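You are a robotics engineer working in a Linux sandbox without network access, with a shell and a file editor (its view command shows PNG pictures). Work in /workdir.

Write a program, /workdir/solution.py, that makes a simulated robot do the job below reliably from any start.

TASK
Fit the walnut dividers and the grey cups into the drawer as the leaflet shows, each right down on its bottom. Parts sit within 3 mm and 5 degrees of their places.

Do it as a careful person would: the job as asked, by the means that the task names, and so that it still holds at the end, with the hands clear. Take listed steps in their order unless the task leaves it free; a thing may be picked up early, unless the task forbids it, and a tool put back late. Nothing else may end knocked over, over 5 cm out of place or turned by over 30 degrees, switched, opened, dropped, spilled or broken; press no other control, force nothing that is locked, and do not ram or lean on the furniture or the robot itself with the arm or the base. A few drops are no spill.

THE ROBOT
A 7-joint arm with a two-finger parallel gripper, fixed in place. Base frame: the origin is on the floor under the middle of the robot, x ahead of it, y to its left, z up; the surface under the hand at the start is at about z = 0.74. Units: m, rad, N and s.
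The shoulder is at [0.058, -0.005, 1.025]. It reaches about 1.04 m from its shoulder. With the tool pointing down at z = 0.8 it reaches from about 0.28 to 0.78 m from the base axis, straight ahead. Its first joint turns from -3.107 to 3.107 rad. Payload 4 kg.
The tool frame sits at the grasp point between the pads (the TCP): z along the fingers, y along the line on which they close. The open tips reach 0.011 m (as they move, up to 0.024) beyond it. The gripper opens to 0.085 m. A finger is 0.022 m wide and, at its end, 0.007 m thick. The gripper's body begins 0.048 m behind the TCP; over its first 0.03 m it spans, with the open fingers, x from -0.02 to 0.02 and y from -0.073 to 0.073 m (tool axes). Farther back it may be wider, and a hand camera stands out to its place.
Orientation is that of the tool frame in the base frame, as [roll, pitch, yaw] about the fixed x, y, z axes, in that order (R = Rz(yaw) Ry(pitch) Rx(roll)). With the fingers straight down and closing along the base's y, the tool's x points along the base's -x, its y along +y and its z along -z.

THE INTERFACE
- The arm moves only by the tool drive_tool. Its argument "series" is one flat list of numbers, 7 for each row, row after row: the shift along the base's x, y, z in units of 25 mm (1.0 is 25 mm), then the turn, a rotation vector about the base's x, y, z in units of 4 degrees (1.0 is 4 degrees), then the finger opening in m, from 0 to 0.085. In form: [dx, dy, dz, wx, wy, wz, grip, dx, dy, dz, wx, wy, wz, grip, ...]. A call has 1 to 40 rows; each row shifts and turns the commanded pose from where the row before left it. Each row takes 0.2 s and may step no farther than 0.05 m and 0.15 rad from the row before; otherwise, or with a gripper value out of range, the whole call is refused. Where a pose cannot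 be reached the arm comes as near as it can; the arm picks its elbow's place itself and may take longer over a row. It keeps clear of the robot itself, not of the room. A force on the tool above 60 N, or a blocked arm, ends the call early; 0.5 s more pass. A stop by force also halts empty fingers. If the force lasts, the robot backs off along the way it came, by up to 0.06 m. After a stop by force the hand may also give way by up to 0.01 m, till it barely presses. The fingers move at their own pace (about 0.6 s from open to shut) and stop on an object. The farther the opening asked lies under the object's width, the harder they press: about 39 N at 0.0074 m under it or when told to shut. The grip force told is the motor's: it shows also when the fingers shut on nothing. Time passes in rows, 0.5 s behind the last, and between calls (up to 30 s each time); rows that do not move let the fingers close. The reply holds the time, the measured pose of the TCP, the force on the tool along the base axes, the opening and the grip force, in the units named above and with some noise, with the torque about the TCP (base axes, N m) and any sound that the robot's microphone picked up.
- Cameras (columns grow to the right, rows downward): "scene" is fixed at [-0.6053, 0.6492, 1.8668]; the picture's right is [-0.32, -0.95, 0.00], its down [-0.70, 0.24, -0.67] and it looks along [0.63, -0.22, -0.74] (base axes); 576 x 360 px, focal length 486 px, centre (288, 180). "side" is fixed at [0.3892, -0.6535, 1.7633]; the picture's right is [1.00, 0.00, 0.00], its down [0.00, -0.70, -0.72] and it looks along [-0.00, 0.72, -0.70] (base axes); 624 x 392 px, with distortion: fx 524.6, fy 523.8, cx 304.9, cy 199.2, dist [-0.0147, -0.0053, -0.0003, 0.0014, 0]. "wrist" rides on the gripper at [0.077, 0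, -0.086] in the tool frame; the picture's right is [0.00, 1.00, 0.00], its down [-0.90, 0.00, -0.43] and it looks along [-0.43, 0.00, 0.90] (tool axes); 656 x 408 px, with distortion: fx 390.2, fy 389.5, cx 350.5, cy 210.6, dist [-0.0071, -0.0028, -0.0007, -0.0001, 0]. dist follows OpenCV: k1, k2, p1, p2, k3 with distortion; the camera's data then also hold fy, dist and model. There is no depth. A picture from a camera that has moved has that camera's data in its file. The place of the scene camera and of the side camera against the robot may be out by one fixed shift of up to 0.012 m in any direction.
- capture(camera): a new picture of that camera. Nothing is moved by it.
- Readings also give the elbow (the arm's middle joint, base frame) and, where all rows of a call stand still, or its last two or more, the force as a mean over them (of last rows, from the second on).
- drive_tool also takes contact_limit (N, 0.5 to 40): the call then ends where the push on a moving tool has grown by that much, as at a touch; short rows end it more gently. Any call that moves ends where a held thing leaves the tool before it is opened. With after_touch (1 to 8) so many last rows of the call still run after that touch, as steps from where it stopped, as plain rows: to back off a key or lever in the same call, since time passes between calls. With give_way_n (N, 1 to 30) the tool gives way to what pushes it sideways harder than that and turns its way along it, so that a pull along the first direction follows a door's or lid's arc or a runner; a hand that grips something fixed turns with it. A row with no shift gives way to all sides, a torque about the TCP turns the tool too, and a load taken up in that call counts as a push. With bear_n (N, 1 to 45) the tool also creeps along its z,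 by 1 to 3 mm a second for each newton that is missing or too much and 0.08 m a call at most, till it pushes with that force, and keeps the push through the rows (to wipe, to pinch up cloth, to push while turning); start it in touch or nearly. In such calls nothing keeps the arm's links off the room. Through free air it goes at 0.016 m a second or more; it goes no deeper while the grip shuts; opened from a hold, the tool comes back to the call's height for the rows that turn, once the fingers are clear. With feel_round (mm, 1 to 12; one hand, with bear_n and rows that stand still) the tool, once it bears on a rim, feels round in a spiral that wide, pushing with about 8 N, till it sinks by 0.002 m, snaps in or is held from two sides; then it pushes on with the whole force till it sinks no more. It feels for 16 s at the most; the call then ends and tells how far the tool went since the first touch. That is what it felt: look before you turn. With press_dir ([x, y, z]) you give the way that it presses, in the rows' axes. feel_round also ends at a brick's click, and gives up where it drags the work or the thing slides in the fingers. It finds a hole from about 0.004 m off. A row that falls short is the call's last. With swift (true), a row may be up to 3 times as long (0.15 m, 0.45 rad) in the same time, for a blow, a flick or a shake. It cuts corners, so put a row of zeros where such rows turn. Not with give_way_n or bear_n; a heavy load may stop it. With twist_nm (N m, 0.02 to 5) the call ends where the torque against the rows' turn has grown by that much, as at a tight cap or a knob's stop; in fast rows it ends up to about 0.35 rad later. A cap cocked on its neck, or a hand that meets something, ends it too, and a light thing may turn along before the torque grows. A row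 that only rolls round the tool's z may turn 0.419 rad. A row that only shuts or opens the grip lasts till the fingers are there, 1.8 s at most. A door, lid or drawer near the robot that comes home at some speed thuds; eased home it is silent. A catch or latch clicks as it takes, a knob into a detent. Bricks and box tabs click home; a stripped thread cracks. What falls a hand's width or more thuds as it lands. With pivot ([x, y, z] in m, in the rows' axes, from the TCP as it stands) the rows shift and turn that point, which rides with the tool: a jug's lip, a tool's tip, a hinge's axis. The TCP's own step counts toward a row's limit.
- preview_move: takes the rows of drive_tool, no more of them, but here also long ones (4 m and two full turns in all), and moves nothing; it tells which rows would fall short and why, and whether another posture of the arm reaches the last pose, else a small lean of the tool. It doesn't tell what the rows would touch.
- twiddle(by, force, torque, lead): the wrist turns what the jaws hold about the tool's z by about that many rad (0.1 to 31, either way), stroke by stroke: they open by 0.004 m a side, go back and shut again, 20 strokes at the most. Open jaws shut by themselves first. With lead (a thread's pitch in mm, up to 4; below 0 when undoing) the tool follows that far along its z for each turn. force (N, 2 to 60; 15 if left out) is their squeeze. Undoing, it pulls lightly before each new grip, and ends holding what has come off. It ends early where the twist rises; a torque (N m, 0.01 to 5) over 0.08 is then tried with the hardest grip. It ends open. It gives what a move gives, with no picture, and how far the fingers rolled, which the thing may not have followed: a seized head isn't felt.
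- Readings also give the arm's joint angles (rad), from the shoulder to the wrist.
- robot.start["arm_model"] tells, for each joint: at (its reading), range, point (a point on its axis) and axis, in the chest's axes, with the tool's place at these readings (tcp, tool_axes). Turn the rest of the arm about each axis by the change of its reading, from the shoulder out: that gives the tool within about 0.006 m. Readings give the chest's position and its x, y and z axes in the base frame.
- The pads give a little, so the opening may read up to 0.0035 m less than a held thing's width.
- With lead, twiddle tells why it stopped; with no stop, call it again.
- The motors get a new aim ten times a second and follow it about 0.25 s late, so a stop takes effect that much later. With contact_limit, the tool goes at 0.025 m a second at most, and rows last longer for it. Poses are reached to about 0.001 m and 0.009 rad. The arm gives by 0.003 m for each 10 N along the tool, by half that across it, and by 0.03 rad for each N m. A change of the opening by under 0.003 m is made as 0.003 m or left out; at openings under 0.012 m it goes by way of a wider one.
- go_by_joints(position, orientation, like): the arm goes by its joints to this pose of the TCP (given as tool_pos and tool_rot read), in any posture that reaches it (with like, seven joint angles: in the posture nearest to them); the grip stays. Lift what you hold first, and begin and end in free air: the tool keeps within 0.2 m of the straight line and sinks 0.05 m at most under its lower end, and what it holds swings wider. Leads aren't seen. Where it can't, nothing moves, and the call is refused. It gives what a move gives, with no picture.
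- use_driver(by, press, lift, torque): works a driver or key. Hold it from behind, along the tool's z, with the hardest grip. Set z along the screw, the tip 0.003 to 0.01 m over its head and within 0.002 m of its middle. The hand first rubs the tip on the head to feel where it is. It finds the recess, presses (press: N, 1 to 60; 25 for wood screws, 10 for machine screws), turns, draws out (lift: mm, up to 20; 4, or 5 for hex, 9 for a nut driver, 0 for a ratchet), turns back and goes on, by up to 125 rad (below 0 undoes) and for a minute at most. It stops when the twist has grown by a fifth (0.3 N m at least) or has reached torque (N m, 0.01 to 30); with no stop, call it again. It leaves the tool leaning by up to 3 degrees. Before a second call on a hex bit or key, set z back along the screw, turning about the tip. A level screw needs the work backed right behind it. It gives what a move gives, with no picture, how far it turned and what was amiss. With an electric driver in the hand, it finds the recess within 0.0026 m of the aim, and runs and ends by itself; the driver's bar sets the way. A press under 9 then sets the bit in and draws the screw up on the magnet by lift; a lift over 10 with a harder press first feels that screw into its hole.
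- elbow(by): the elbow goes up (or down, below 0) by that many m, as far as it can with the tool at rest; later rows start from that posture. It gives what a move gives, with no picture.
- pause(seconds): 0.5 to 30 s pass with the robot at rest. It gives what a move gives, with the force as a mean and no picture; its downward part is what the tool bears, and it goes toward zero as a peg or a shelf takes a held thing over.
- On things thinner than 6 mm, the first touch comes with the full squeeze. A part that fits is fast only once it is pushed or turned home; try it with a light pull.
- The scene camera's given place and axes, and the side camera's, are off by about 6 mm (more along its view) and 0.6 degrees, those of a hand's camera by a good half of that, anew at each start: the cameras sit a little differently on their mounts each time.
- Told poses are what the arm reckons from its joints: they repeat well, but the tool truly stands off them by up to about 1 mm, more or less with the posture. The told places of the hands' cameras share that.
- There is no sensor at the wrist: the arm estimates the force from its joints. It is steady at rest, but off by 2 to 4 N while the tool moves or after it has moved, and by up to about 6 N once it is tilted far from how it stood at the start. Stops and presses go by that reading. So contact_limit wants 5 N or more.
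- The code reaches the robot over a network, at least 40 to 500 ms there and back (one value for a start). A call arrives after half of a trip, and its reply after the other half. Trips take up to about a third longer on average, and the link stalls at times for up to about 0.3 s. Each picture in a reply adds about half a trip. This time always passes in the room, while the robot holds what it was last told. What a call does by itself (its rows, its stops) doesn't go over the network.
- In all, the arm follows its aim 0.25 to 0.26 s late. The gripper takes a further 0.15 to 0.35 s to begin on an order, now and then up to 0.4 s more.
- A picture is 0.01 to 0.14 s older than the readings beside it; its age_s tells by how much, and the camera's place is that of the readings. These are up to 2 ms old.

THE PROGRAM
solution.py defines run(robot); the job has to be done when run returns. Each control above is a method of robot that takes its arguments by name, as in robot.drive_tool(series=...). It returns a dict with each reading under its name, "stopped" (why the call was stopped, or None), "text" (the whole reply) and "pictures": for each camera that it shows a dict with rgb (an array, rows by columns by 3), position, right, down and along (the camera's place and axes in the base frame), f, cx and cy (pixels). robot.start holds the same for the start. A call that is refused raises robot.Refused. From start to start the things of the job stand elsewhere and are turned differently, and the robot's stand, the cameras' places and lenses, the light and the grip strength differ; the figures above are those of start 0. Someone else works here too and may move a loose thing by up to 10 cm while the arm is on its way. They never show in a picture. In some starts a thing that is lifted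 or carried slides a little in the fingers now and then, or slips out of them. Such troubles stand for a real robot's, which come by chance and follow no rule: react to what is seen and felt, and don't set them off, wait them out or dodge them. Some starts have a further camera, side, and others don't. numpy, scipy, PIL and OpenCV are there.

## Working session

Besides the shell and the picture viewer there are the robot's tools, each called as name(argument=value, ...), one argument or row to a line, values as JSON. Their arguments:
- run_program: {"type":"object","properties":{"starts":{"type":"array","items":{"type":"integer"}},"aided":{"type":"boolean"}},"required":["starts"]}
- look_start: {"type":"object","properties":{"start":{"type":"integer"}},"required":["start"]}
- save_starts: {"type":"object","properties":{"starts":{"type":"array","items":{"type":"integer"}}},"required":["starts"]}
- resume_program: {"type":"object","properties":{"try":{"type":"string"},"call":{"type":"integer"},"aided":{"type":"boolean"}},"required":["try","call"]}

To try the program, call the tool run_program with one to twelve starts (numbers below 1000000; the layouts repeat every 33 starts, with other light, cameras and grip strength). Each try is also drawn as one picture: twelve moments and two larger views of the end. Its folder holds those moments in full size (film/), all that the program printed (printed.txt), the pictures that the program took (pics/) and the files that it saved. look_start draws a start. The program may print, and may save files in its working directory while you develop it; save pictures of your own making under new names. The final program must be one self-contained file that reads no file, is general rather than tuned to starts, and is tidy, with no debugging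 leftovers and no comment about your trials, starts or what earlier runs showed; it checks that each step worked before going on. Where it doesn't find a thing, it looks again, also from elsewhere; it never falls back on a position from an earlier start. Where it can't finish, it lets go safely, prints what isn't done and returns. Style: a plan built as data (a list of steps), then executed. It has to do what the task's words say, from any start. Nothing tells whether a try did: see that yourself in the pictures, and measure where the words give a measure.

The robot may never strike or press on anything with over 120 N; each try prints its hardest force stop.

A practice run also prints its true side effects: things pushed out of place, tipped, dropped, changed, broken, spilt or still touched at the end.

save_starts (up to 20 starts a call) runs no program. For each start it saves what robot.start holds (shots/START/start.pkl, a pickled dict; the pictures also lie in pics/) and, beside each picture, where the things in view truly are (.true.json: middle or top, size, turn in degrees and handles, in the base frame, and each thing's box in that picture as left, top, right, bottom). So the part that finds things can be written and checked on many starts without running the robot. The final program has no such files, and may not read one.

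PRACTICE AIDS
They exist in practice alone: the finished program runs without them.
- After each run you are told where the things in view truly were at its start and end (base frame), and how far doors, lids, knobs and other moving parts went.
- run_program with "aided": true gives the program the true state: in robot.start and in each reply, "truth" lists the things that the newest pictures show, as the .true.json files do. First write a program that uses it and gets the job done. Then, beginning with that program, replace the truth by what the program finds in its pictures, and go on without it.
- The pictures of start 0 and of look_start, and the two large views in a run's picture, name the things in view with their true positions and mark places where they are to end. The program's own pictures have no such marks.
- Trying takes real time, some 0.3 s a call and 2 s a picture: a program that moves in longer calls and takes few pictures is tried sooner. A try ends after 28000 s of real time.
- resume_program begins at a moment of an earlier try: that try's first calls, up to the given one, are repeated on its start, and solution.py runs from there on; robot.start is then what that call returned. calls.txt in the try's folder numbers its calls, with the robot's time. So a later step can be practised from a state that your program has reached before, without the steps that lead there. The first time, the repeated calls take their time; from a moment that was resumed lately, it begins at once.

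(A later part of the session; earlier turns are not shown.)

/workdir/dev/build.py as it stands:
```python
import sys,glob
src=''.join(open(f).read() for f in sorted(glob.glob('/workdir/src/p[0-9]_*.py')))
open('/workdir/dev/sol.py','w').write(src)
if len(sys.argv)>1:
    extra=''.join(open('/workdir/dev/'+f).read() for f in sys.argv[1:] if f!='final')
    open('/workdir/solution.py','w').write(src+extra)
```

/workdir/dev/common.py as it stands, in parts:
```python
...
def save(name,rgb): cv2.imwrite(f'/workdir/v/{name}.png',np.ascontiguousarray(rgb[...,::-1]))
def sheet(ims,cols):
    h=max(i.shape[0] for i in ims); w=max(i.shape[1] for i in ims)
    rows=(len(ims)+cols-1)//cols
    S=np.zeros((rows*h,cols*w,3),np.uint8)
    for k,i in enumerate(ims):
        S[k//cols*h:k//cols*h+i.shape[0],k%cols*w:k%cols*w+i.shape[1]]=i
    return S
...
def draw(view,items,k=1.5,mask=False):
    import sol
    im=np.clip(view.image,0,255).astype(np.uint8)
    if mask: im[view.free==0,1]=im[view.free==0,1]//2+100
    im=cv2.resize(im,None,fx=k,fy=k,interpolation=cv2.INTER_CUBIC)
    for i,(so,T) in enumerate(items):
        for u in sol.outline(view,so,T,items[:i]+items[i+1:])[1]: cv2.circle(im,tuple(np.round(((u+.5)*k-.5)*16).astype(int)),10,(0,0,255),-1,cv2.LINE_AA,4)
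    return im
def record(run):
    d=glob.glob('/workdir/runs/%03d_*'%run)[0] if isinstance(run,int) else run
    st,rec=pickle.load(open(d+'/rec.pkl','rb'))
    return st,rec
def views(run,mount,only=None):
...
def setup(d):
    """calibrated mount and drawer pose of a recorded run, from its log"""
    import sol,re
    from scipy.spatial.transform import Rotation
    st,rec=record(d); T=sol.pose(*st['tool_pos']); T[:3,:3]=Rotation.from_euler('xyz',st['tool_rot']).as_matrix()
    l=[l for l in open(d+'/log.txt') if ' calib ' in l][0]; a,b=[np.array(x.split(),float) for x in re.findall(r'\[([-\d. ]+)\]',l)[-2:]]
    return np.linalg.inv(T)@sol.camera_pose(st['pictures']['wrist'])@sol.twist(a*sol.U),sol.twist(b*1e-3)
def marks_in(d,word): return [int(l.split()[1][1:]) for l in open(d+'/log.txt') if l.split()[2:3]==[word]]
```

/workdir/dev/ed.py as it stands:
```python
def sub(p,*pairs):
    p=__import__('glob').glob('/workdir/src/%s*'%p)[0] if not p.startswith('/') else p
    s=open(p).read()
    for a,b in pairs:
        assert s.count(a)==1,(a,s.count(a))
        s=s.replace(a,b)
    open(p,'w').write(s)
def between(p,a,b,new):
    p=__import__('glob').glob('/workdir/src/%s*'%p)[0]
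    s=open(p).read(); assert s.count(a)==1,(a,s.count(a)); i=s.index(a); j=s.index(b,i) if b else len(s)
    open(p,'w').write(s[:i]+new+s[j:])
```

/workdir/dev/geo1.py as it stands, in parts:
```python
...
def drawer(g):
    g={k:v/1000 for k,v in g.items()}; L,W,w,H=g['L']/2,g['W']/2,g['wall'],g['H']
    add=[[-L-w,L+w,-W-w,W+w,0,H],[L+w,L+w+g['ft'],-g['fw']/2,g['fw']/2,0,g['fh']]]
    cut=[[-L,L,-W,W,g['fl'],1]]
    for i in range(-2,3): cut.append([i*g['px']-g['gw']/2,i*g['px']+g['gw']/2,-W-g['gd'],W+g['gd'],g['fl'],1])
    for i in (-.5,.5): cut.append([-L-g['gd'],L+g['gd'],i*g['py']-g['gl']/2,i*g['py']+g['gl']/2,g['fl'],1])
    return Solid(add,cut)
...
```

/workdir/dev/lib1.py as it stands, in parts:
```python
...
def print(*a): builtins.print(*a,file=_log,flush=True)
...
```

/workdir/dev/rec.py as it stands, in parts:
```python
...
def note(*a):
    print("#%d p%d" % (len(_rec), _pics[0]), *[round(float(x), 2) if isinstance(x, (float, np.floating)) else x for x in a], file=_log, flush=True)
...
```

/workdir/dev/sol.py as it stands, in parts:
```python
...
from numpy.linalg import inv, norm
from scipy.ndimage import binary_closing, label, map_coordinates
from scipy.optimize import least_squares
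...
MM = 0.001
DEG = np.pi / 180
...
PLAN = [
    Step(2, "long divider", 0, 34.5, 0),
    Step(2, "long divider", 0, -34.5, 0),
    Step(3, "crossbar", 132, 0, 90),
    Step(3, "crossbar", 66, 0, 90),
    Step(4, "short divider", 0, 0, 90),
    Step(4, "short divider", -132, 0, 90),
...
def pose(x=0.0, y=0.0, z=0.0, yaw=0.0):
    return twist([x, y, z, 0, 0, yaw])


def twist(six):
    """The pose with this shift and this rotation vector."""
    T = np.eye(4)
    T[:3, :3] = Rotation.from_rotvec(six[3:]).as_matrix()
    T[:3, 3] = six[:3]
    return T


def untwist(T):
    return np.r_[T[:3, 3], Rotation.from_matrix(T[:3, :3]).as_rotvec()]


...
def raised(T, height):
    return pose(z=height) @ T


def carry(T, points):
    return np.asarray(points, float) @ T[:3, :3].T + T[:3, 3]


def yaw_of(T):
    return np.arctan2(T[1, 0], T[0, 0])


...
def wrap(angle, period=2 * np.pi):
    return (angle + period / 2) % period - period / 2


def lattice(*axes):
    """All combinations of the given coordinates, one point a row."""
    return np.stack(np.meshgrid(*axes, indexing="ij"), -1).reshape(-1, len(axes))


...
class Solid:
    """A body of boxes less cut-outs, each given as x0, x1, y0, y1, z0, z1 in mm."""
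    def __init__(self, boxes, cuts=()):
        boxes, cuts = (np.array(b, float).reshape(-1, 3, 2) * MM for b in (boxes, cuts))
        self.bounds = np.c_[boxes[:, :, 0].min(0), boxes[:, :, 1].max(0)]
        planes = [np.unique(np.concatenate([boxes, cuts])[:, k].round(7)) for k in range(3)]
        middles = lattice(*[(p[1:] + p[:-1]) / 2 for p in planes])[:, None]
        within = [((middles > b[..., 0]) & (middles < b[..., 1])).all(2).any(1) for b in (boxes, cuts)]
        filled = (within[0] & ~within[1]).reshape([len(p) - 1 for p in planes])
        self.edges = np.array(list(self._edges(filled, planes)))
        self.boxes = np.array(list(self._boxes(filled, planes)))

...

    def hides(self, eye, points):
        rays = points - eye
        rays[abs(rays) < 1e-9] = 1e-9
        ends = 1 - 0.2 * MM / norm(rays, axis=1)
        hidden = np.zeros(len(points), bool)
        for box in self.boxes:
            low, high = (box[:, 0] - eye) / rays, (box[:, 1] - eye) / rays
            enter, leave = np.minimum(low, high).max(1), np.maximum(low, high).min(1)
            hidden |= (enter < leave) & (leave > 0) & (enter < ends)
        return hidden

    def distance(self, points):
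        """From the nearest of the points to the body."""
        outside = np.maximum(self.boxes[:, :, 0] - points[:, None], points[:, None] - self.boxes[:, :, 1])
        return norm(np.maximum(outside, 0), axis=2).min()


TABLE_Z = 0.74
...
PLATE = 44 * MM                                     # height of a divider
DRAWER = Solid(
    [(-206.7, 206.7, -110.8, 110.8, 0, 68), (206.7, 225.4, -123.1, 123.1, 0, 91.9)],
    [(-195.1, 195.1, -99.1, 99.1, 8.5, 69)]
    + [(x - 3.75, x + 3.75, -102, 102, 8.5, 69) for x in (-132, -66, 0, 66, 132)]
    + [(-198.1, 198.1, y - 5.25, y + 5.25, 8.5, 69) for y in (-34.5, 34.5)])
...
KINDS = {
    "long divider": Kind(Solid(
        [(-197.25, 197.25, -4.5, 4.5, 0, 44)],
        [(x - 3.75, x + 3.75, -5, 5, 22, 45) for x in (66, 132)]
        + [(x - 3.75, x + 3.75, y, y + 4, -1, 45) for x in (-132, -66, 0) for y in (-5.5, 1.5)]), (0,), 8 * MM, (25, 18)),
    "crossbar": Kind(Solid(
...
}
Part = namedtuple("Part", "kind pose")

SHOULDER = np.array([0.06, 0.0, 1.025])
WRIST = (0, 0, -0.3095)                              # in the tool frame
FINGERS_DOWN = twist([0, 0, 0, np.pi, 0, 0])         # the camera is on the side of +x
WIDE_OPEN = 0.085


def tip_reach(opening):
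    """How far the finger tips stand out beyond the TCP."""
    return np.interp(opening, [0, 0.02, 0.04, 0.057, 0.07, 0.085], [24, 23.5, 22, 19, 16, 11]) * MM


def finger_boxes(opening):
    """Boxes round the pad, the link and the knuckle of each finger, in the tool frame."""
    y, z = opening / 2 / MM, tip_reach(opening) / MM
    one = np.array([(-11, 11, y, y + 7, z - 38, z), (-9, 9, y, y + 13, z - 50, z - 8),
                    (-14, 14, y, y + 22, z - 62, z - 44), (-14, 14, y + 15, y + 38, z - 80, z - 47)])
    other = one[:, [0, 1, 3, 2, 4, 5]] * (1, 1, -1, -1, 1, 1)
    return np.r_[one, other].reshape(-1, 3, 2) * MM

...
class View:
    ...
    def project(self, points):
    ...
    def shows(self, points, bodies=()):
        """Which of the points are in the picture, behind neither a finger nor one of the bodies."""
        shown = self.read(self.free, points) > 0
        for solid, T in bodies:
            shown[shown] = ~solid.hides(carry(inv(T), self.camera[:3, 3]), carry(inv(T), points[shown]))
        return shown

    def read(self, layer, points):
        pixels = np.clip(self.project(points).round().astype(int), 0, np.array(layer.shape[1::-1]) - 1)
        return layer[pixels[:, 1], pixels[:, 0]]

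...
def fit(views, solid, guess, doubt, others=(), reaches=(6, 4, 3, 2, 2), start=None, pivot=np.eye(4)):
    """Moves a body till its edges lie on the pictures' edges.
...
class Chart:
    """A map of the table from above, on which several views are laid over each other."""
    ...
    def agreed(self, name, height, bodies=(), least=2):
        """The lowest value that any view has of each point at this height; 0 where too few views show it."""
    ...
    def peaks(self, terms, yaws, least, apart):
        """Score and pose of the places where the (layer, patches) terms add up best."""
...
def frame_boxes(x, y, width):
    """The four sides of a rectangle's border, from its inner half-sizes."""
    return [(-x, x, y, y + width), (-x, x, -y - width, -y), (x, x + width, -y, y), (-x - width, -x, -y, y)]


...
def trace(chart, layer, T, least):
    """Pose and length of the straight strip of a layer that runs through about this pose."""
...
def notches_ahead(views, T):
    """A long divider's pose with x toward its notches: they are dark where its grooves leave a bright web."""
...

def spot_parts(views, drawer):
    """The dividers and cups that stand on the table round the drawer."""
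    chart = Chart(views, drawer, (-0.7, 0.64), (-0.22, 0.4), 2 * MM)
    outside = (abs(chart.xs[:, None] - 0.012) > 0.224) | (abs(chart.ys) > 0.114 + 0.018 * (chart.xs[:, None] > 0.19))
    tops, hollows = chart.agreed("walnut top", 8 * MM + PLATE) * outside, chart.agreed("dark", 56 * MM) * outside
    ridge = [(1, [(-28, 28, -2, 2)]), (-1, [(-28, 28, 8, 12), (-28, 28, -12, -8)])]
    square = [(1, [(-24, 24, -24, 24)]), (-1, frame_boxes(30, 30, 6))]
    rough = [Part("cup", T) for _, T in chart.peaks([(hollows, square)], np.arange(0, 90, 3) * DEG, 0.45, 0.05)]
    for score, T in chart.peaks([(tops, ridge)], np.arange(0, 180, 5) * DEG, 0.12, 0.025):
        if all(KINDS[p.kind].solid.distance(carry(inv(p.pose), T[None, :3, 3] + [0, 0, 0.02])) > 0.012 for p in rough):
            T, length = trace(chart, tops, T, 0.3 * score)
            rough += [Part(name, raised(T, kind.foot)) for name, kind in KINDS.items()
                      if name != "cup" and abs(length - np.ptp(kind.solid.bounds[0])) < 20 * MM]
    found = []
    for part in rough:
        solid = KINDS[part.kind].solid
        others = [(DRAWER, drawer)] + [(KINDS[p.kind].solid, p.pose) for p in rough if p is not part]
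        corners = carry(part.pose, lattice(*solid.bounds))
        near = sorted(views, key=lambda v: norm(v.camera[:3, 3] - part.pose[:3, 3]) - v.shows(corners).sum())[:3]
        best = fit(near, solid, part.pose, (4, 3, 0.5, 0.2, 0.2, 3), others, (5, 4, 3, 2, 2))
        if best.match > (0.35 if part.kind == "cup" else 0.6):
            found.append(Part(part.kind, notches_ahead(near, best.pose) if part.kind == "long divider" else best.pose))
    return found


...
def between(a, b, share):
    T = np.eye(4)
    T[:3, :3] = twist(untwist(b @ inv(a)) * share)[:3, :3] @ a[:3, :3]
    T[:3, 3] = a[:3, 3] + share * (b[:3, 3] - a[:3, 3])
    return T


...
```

View /workdir/v/show.png

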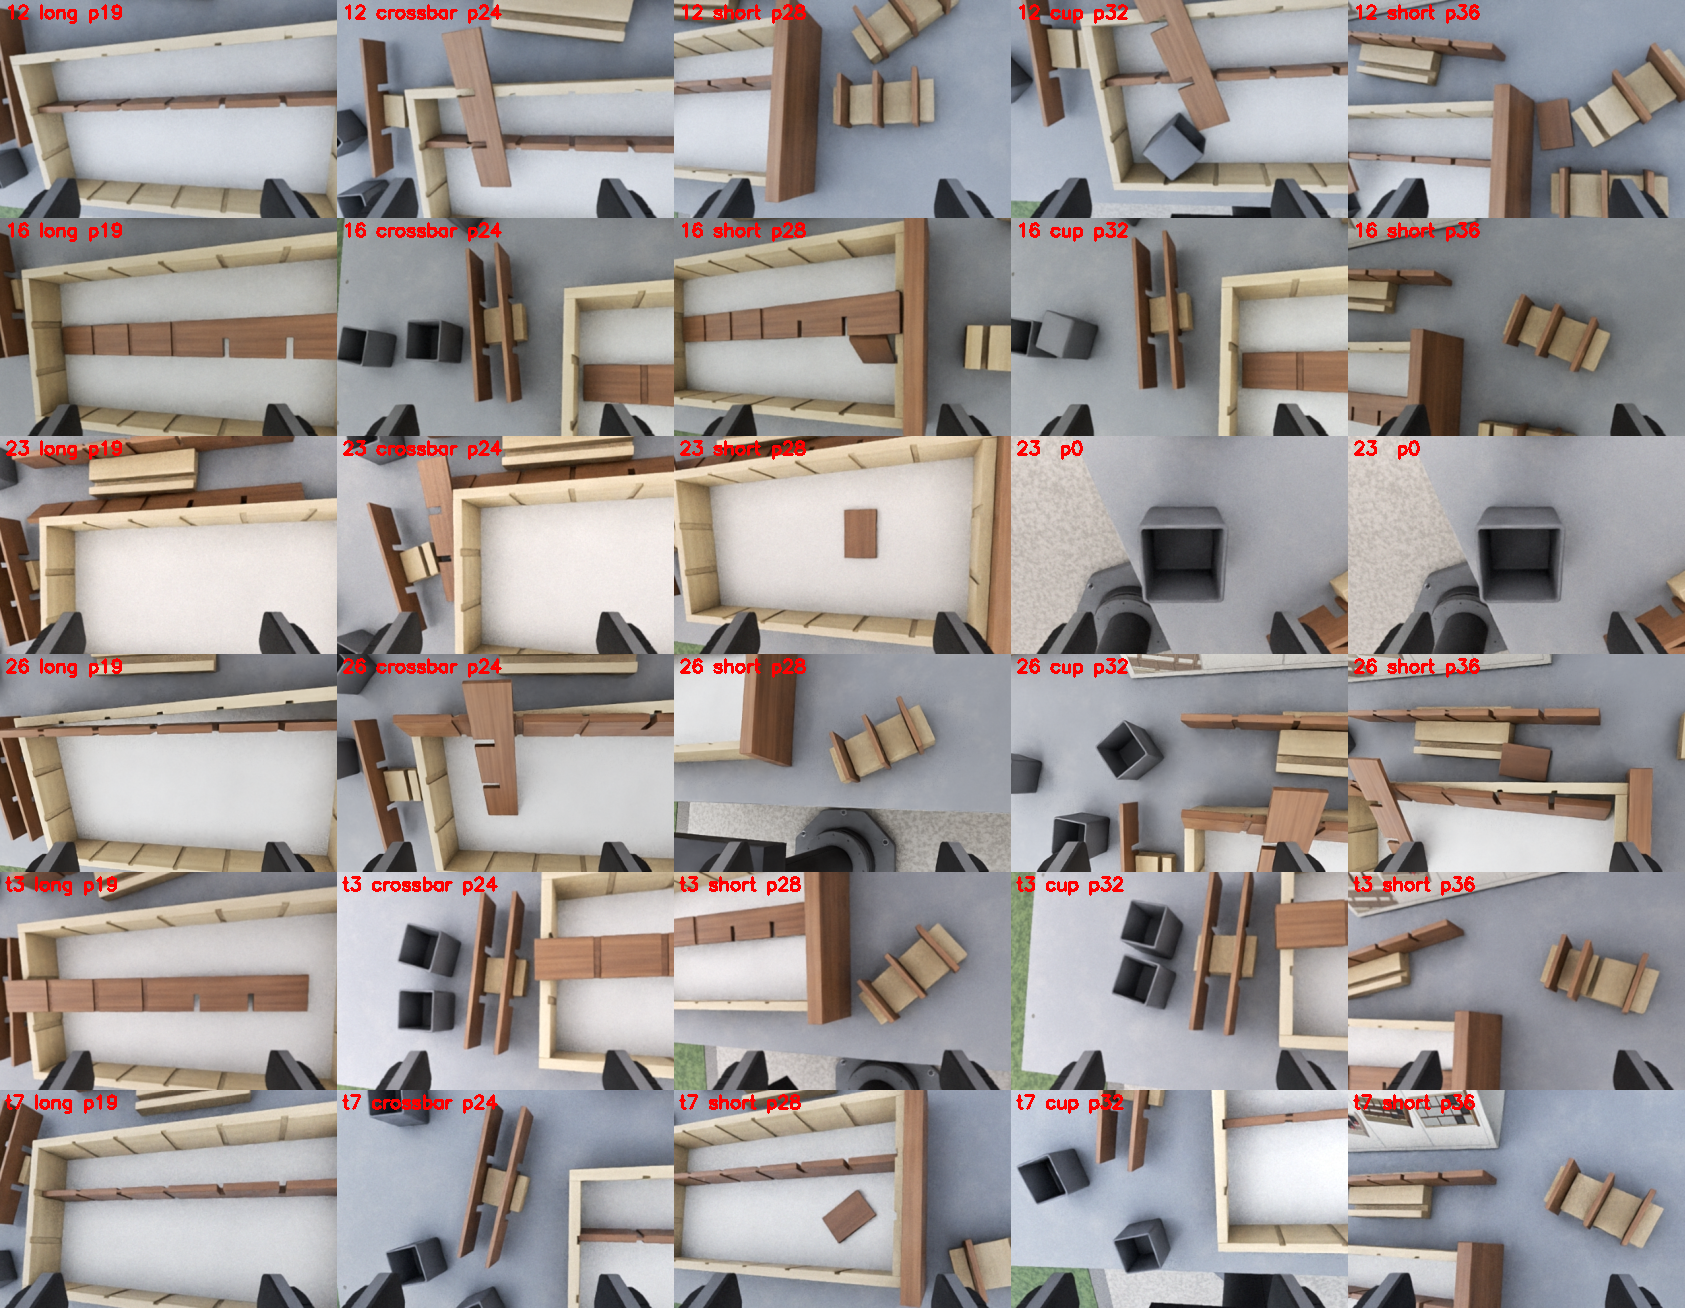

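```bash
cd /workdir/dev; rm -f ../v/show.png; cat > t25.py <<'E'
from common import *
import sol,time,sys
from sol import *
def block(x,y,slots,w): return Solid([(-x,x,-y,y,0,22)],[(-x-1,x+1,s-w,s+w,8,23) for s in slots])
B={'long divider':(block(80,36,(-20,20),5.25),1),'crossbar':(block(24,38,(-21,21),3.75),1),'short divider':(block(25,65,(-45,0,45),3.75),2)}
ims=[]
for d in sys.argv[1:]:
    d='/workdir/runs/'+d; mount,D=setup(d); k=marks_in(d,'survey')[-1 if '028' in d else 0]
    vs=views(d,mount,range(k-8,k+1))[k-9:k]; t=time.time()
    parts=spot_parts(vs,D); t1=time.time()
    bodies=[(DRAWER,D)]+[(KINDS[p.kind].solid,p.pose) for p in parts]
    chart=Chart(vs,D,(-0.7,0.64),(-0.22,0.4),2*MM)
    outside = (abs(chart.xs[:, None] - 0.012) > 0.224) | (abs(chart.ys) > 0.114 + 0.018 * (chart.xs[:, None] > 0.19))
    pale=chart.agreed('pale',22*MM,bodies[1:],1)*outside
    im=np.repeat((pale.T[::-1]*255).astype(np.uint8)[...,None],3,2).copy(); ims.append(im)
    tr={(t['name'],tuple(t['centre'])):t for v in vs for t in v.truth if 'block' in t['name']}.values()
    print(d[-11:],len(parts),round(t1-t,1),round(time.time()-t1,1))
    for name,(solid,n) in B.items():
        x,y=solid.bounds[:2,1]/MM
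        for sc,T in chart.peaks([(pale,[(1,[(-x,x,-y,y)]),(-1,frame_boxes(x+2,y+2,8))])],np.arange(0,180,4)*DEG,0.3,0.07)[:n+1]:
            near = sorted(vs, key=lambda v: norm(v.camera[:3, 3] - T[:3, 3]))[:3]
            f=fit(near,solid,T,(5,5,.3,.1,.1,4),bodies,(7,5,4,3,2,2))
            t=min(tr,key=lambda t:norm(t['centre'][:2]-f.pose[:2,3]))
            print('   ',name[:5],round(float(sc),2),round(f.match,2),t['name'][:5],carry(inv(f.pose),t['centre'])[:2]/MM,round(wrap(t['yaw']*DEG-yaw_of(f.pose),np.pi/2)/DEG,1))
save('show',sheet(ims,2))
E
python3 t25.py 028_start12 028_start16 028_start26 028_start3 026_start13 026_start18
```

```text
028_start12 9 1.6 1.5
    long  0.76 0.88 long  [ 0.61 -0.47] -0.2
    long  0.51 0.38 wide  [15.97  0.51] -0.0
    cross 0.88 0.87 narro [0.09 0.64] -0.8
    cross 0.8 0.46 wide  [-0.14 -3.6 ] -0.2
    short 0.84 0.89 wide  [ 0.63 -0.68] 0.1
    short 0.83 0.5 long  [11.11 15.4 ] -0.2
    short 0.67 0.81 wide  [ 0.38 -0.73] -0.1
028_start16 10 1.9 2.0
    long  0.72 0.88 long  [0.26 0.3 ] -0.3
    long  0.48 0.27 wide  [ 2.03 -0.35] -0.2
    cross 0.72 0.4 long  [ 9.23 42.28] -0.3
    cross 0.71 0.6 wide  [-0.34  2.77] -0.2
    short 0.82 0.44 long  [10.34 15.2 ] -0.4
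    short 0.77 0.84 wide  [0.41 0.67] 0.3
    short 0.72 0.85 wide  [0.03 0.3 ] -0.3
028_start26 10 1.9 2.1
    long  0.74 0.86 long  [ 0.46 -0.89] 0.1
    long  0.51 0.34 wide  [-15.12  -0.46] -0.3
    cross 0.83 0.93 narro [-0.18  0.08] 0.1
    cross 0.79 0.58 wide  [ 1.   -2.58] -0.9
    short 0.84 0.93 wide  [0.41 0.56] -0.2
    short 0.82 0.53 long  [ 11.41 -14.09] 0.1
    short 0.74 0.87 wide  [0.77 0.32] -0.5
/028_start3 12 2.0 2.3
    long  0.74 0.91 long  [0.11 0.55] -0.4
    long  0.42 0.3 wide  [-14.94  -0.6 ] -0.1
    cross 0.77 0.67 wide  [-0.75 26.62] 0.3
    cross 0.74 0.4 long  [ 10.46 -42.  ] -0.3
    short 0.82 0.52 long  [ 11.13 -14.83] -0.3
    short 0.66 0.92 wide  [ 0.26 -0.04] -0.1
    short 0.66 0.91 wide  [-0.21  0.2 ] -0.1
026_start13 13 2.3 2.8
    long  0.6 0.99 long  [ 0.27 -0.01] -0.5
    long  0.5 0.34 wide  [0.11 0.4 ] 0.3
    cross 0.79 0.53 wide  [-0.11 -2.5 ] 0.4
    cross 0.74 0.52 wide  [ 1.62 -3.07] 0.1
    short 0.78 0.99 wide  [ 0.74 -0.52] 0.2
    short 0.78 0.91 wide  [-0.06  0.2 ] 0.2
    short 0.61 0.73 long  [-11.18  14.19] -0.4
026_start18 13 2.4 3.0
    long  0.58 0.91 long  [-1.08  0.3 ] -0.1
    long  0.48 0.36 wide  [-14.49   0.11] 0.5
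    cross 0.79 0.57 wide  [ 1.26 -3.06] -0.3
    cross 0.69 0.43 wide  [ 0.13 -2.34] -0.2
    short 0.77 0.89 wide  [0.9  0.22] -0.2
    short 0.71 0.82 wide  [-0.22  0.73] 0.6
    short 0.6 0.64 long  [-10.73  15.93] -0.1
```

```bash
cd /workdir/dev; python3 - <<'E'
from ed import *
between('p1','    def hides(self, eye, points):','    def distance(','''    def entry(self, eye, rays):
        """At what multiple of its length each ray from the eye first meets the body."""
        rays = np.where(abs(rays) < 1e-9, 1e-9, rays)
        first = np.full(len(rays), np.inf)
        for box in self.boxes:
            low, high = (box[:, 0] - eye) / rays, (box[:, 1] - eye) / rays
            enter, leave = np.minimum(low, high).max(1), np.maximum(low, high).min(1)
            first = np.where((enter < leave) & (leave > 0), np.minimum(first, enter), first)
        return first

    def hides(self, eye, points):
        return self.entry(eye, points - eye) < 1 - 0.2 * MM / norm(points - eye, axis=1)

''')
sub('p1',('''        self.bounds = np.c_[boxes[:, :, 0].min(0), boxes[:, :, 1].max(0)]
''','''        self.bounds = np.c_[boxes[:, :, 0].min(0), boxes[:, :, 1].max(0)]
        self.middle, self.size = self.bounds.mean(1), np.ptp(self.bounds, axis=1)
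'''),
('''DRAWER = Solid(
    [(-206.7, 206.7, -110.8, 110.8, 0, 68), (206.7, 225.4, -123.1, 123.1, 0, 91.9)],
''','''BOARD = Solid([(206.7, 225.4, -123.1, 123.1, 0, 91.9)])    # the walnut front
DRAWER = Solid(
    [(-206.7, 206.7, -110.8, 110.8, 0, 68), BOARD.bounds.ravel() / MM],
'''),
('''Part = namedtuple("Part", "kind pose")
''','''Part = namedtuple("Part", "kind pose")
Block = namedtuple("Block", "solid slots count")


def slotted(x, y, slots, width, count):
    cuts = [(-x - 1, x + 1, slot - width / 2, slot + width / 2, 8, 23) for slot in slots]
    return Block(Solid([(-x, x, -y, y, 0, 22)], cuts), [pose(0, slot * MM, 8 * MM) for slot in slots], count)


BLOCKS = {                                          # in which the dividers wait
    "long divider": slotted(80, 36, (-20, 20), 10.5, 1),
    "short divider": slotted(25, 65, (-45, 0, 45), 7.5, 2),
    "crossbar": slotted(24, 38, (-21, 21), 7.5, 1),
}


def shapes(parts, catalogue=KINDS):
    return [(catalogue[part.kind].solid, part.pose) for part in parts]

'''))
sub('p2',('''    def read(self, layer, points):''','''    def rays(self):
        """The directions of every fourth pixel, rows by columns by 3."""
        rows, columns = (np.arange(1.5, size, 4) for size in self.free.shape)
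        matrix = np.r_[np.c_[np.diag(self.focal), self.centre], [[0, 0, 1]]]
        flat = cv2.undistortPoints(lattice(rows, columns)[:, None, ::-1].copy(), matrix, self.lens)[:, 0]
        rays = np.c_[flat, np.ones(len(flat))] @ self.camera[:3, :3].T
        return (rays / norm(rays, axis=1)[:, None]).reshape(len(rows), -1, 3)

    def ranges(self, bodies):
        """How far those rays run before they meet one of the bodies."""
        rays = self.rays()
        hits = [solid.entry(carry(inv(T), self.camera[:3, 3]), rays.reshape(-1, 3) @ T[:3, :3]) for solid, T in bodies]
        return np.min(hits + [np.full(rays[..., 0].size, 9.0)], axis=0).reshape(rays.shape[:2])

    def read(self, layer, points):'''),
('''        pixels = np.clip(self.project(points).round().astype(int), 0, np.array(layer.shape[1::-1]) - 1)
''','''        pixels = (self.project(points) + 0.5) * layer.shape[1] / self.free.shape[1]
        pixels = np.clip(pixels.astype(int), 0, np.array(layer.shape[1::-1]) - 1)
'''))
between('p2','def spot_parts(views, drawer):',None,'''def nearest_views(views, solid, T):
    corners = carry(T, lattice(*solid.bounds))
    return sorted(views, key=lambda v: norm(v.camera[:3, 3] - T[:3, 3]) - v.shows(corners).sum())[:3]


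def surroundings(views, drawer):
    """A chart of the table, and which of its cells lie outside the drawer."""
    chart = Chart(views, drawer, (-0.7, 0.64), (-0.22, 0.4), 2 * MM)
    x, y = chart.xs[:, None], chart.ys
    return chart, (abs(x - 0.012) > 0.224) | (abs(y) > 0.114 + 0.018 * (x > 0.19))


def spot_parts(views, drawer):
    """The dividers and cups that stand round the drawer."""
    chart, outside = surroundings(views, drawer)
    tops, hollows = chart.agreed("walnut top", 8 * MM + PLATE) * outside, chart.agreed("dark", 56 * MM) * outside
    ridge = [(1, [(-28, 28, -2, 2)]), (-1, [(-28, 28, 8, 12), (-28, 28, -12, -8)])]
    square = [(1, [(-24, 24, -24, 24)]), (-1, frame_boxes(30, 30, 6))]
    rough = [Part("cup", T) for _, T in chart.peaks([(hollows, square)], np.arange(0, 90, 3) * DEG, 0.45, 0.05)]
    for score, T in chart.peaks([(tops, ridge)], np.arange(0, 180, 5) * DEG, 0.12, 0.025):
        if all(KINDS[p.kind].solid.distance(carry(inv(p.pose), T[None, :3, 3] + [0, 0, 0.02])) > 0.012 for p in rough):
            T, length = trace(chart, tops, T, 0.3 * score)
            rough += [Part(name, raised(T, kind.foot)) for name, kind in KINDS.items()
                      if name != "cup" and abs(length - kind.solid.size[0]) < 20 * MM]
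    found = []
    for part in rough:
        solid = KINDS[part.kind].solid
        others = [(DRAWER, drawer)] + shapes(p for p in rough if p is not part)
        near = nearest_views(views, solid, part.pose)
        best = fit(near, solid, part.pose, (4, 3, 0.5, 0.2, 0.2, 3), others, (5, 4, 3, 2, 2))
        if best.match > (0.35 if part.kind == "cup" else 0.6):
            found.append(Part(part.kind, notches_ahead(near, best.pose) if part.kind == "long divider" else best.pose))
    return found


def spot_blocks(views, drawer, parts):
    """The slotted blocks, each named after the dividers that it takes."""
    chart, outside = surroundings(views, drawer)
    tops, found = chart.agreed("pale", 22 * MM, shapes(parts), 1) * outside, []
    for name, (solid, _, count) in BLOCKS.items():
        x, y = solid.bounds[:2, 1] / MM
        patches = [(1, [(-x, x, -y, y)]), (-1, frame_boxes(x + 2, y + 2, 8))]
        fits = [fit(nearest_views(views, solid, T), solid, T, (5, 5, 0.3, 0.1, 0.1, 4),
                    [(DRAWER, drawer)] + shapes(parts), (7, 5, 4, 3, 2, 2))
                for _, T in chart.peaks([(tops, patches)], np.arange(0, 180, 4) * DEG, 0.3, 0.06)[:8]
                if all(norm(T[:2, 3] - block.pose[:2, 3]) > 0.065 for block in found)]
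        found += [Part(name, f.pose) for f in sorted(fits, key=lambda f: -f.match)[:count] if f.match > 0.6]
    return found


WORK_AREA = np.array([(-0.64, -0.17), (0.6, 0.3)])      # round the drawer


def spot_fallen(views, drawer, name, bodies, alike):
    """The pose of a part that lies or leans anyhow, or None.

    Its silhouette has to cover the pixels of its colour that the bodies of like colour leave unexplained.
    """
    solid, random = KINDS[name].solid, np.random.default_rng(0)
    maps, strays = [], []
    for view in views:
        eye, rays = view.camera[:3, 3], view.rays()
        on_table = carry(inv(drawer), eye + rays * (TABLE_Z - eye[2]) / rays[..., 2:])[..., :2]
        inside = ((WORK_AREA[0] < on_table) & (on_table < WORK_AREA[1])).all(2)
        colour, free = (cv2.resize(layer.astype(np.float32), rays.shape[1::-1], interpolation=cv2.INTER_AREA)
                        for layer in (view.layer("dark" if name == "cup" else "walnut"), view.free))
        unexplained = inside & (minimum_filter(view.ranges(alike), 3) > 2)
        value = np.minimum(2 * colour - 1, unexplained) * (free > 0.99)
        maps.append((view, value, view.ranges(bodies)))
        spots = rays[minimum_filter(value, 2) > 0.3]
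        if len(spots):
            pairs = spots[random.integers(len(spots), size=(len(spots) // 2 + 100, 2))]
            strays.append(eye + pairs * (TABLE_Z + random.uniform(0, 0.07, (len(pairs), 1, 1)) - eye[2]) / pairs[..., 2:])
    if not strays:
        return None

    faces = np.eye(3)[random.choice(3, 300, p=1 / solid.size / sum(1 / solid.size))] * random.choice((-1, 1), (300, 1))
    skin = np.where(faces, faces / 2, random.uniform(-0.5, 0.5, faces.shape)) * solid.size

    def cover(middles, turns):
        points, normals = (np.einsum("nij,mj->nmi", turns.as_matrix(), v) for v in (skin, faces))
        points = points + middles[:, None]
        total = -10.0 * (points[..., 2] < TABLE_Z - 2 * MM).sum(1)
        for view, value, ranges in maps:
            near = view.shows(middles) | view.shows(points[:, 0])
            rays, flat = view.camera[:3, 3] - points[near], points[near].reshape(-1, 3)
            lengths = norm(rays, axis=2)
            facing = np.maximum((rays * normals[near]).sum(2), 0) / lengths
            shown = lengths < view.read(ranges, flat).reshape(lengths.shape) + 3 * MM
            total[near] += (facing * shown * view.read(value, flat).reshape(lengths.shape)).sum(1)
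        return total

    pairs = random.permutation(np.concatenate(strays))[:3000]
    middles, along = pairs.mean(1), pairs[:, 1] - pairs[:, 0]
    turns = Rotation.from_euler("xz", np.c_[random.uniform(0, np.pi, len(pairs)), np.arctan2(along[:, 1], along[:, 0])])
    for spread in np.geomspace(1, 0.06, 30):
        best = np.resize(np.argsort(-cover(middles, turns))[:60], 420)
        steps = spread * random.normal(size=(420, 6)) * (np.arange(420) >= 60)[:, None] * random.random((420, 1))
        middles = middles[best] + turns[best].apply(steps[:, :3] * (0.01 + 0.1 * solid.size))
        turns = turns[best] * Rotation.from_rotvec(steps[:, 3:] * 0.03 / solid.size[[2, 0, 0]])

    centre = pose(*solid.middle)
    guesses = [twist(np.r_[middles[0], (turns[0] * flip).as_rotvec()]) @ inv(centre)
               for flip in Rotation.create_group("T" if name == "cup" else "D2")]
    near = nearest_views(views, solid, guesses[0])
    found = max((fit(near, solid, guess, (4, 4, 4, 8, 4, 4), bodies, (5, 4, 3, 2, 2), pivot=centre) for guess in guesses),
                key=lambda f: f.match + 0.2 * f.pose[2, 2] * (name == "short divider"))
    note("fallen", name, found.match, found.count, cover(middles[:1], turns[:1]), untwist(inv(drawer) @ found.pose @ centre) / U)
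    return found.pose if found.match > 0.9 * KINDS[name].match else None
''')
sub('p1',('label, map_coordinates','label, map_coordinates, minimum_filter'))
E
python3 build.py; cat > t26.py <<'E'
from common import *
import sol,time,sys
from sol import *
sol.note=lambda *a: print('     ',*[round(x,2) if isinstance(x,float) else x for x in a])
ims=[]
for d in sys.argv[1:]:
    d='/workdir/runs/'+d; mount,D=setup(d); k=marks_in(d,'survey')[-1]
    vs=views(d,mount,range(k-9,k+1))[k-10:k]; t=time.time()
    parts=spot_parts(vs,D); blocks=spot_blocks(vs,D,parts)
    print(d[-11:],len(parts),len(blocks),round(time.time()-t,1))
    for name in KINDS:
        for _ in range(sum(s.kind==name for s in PLAN)-sum(p.kind==name for p in parts)):
            t=time.time()
            bodies=[(DRAWER,D)]+shapes(parts)+shapes(blocks,BLOCKS)
            alike=shapes(p for p in parts if (p.kind=='cup')==(name=='cup'))+[(BOARD,D)]*(name!='cup')
            T=spot_fallen(vs,D,name,bodies,alike)
            if T is not None:
                c=carry(T,KINDS[name].solid.middle); tr=min((t for v in vs for t in v.truth if name.split()[-1] in t['name'] and name[:4] in t['name']),key=lambda t:norm(c-t['centre']))
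                print('   ',name,'err',(c-tr['centre'])/MM,'tilt %.0f true %s'%(np.degrees(np.arccos(T[2,2])),tr['tilt']),'%.1fs'%(time.time()-t))
                parts.append(Part(name,T))
                v=nearest_views(vs,KINDS[name].solid,T)[0]; im=draw(v,[(KINDS[name].solid,T)]+bodies,1); u=v.project(c[None])[0].astype(int)
                im=np.pad(im,((110,110),(150,150),(0,0)))[u[1]:u[1]+220,u[0]:u[0]+300]; ims.append(im)
save('show',sheet(ims,5))
E
python3 t26.py 028_start12 028_start16 028_start26 028_start3 028_start7
```

```text
028_start12 9 4 7.3
      fallen long divider 0.85 734 [203.76] [ 0.76 34.34 29.67  0.12 -0.58  0.06]
    long divider err [-0.3  -1.05 -1.37] tilt 1 true 0 8.8s
      fallen crossbar 0.9 457 [295.] [-99.43  66.82  64.59 -66.03  59.39 -48.18]
    crossbar err [ 0.05 -0.77  0.4 ] tilt 85 true 86 6.7s
      fallen short divider 0.76 99 [241.99] [255.34  90.6    7.51 -52.55 -72.6   78.04]
    short divider err [0.32 0.42 4.76] tilt 81 true 90 5.2s
      fallen cup 0.84 207 [-40.43] [-120.16  -57.17   35.25  -32.04   87.12   31.79]
    cup err [ 0.01 -0.26 -1.89] tilt 91 true 90 7.6s
028_start16 10 4 6.9
      fallen long divider 0.8 758 [492.17] [ 0.09 12.76 43.58 89.14 -6.45  7.59]
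    long divider err [-3.58  4.99  0.61] tilt 89 true 90 8.6s
      fallen short divider 0.61 100 [164.91] [171.43 -21.5   39.47 -41.2   -9.23   3.29]
    short divider err [ 8.55 -2.26  0.58] tilt 42 true 90 5.3s
      fallen cup 0.41 224 [-35.45] [-431.82   72.09   38.29  -19.04   12.04  -41.38]
    cup err [28.47 -5.02 10.12] tilt 22 true 90 4.3s
028_start26 10 4 5.5
      fallen long divider 0.54 802 [208.31] [ -8.3   92.24  46.43 144.74  -2.39  -5.58]
      fallen crossbar 0.43 557 [269.41] [-93.25  97.86  57.14   2.65  56.75 168.67]
      fallen short divider 0.83 186 [598.7] [-109.79   -4.27   31.18  -43.33  -72.06   46.59]
    short divider err [-143.48  188.85   16.19] tilt 81 true 90 5.8s
/028_start3 11 4 5.8
      fallen long divider 0.64 824 [421.97] [11.63 14.11 38.86 75.27  8.56 -4.66]
    long divider err [ 20.69 -20.09  -5.39] tilt 76 true 90 6.6s
      fallen short divider 0.65 146 [180.44] [-179.12    9.1    71.24  -10.24 -115.58 -127.1 ]
    short divider err [-244.97  397.03   40.9 ] tilt 85 true 0 4.9s
/028_start7 11 4 5.5
      fallen long divider 0.93 833 [160.28] [-0.14 35.04 31.38  0.39  0.78 -0.21]
    long divider err [ 0.3  -0.12  0.5 ] tilt 1 true 0 6.1s
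      fallen short divider 0.87 158 [528.11] [123.08 -28.94  10.3   84.22  28.38  29.79]
    short divider err [ 0.26 -0.32 -1.52] tilt 88 true 90 4.8s
```

```bash
cd /workdir; ls; ls dev src; wc -l src/*.py
```

```text
dev
pics
runs
shots
solution.py
src
src_024
src_026
start0
v
dev:
build.py
cal.pkl
calls.py
common.py
ed.py
geo1.pkl
geo1.py
geo2.py
leafchk.py
lg.sh
lib0.py
lib1.py
plan.py
probe1.py
probe2.py
rec.py
resume.py
show.py
sm.sh
sol.py
t1.py
t10.py
t11.py
t12.py
t13.py
t14.py
t15.py
t16.py
t17.py
t18.py
t19.py
t2.py
t20.py
t21.py
t22.py
t23.py
t24.py
t25.py
t26.py
t3.py
t4.py
t5.py
t6.py
t7.py
t8.py
t9.py
vis0.py
x1.py
xdrop.py

src:
p1_model.py
p2_vision.py
p3_arm.py
p4_job.py
  244 src/p1_model.py
  392 src/p2_vision.py
  172 src/p3_arm.py
  509 src/p4_job.py
 1317 total
```

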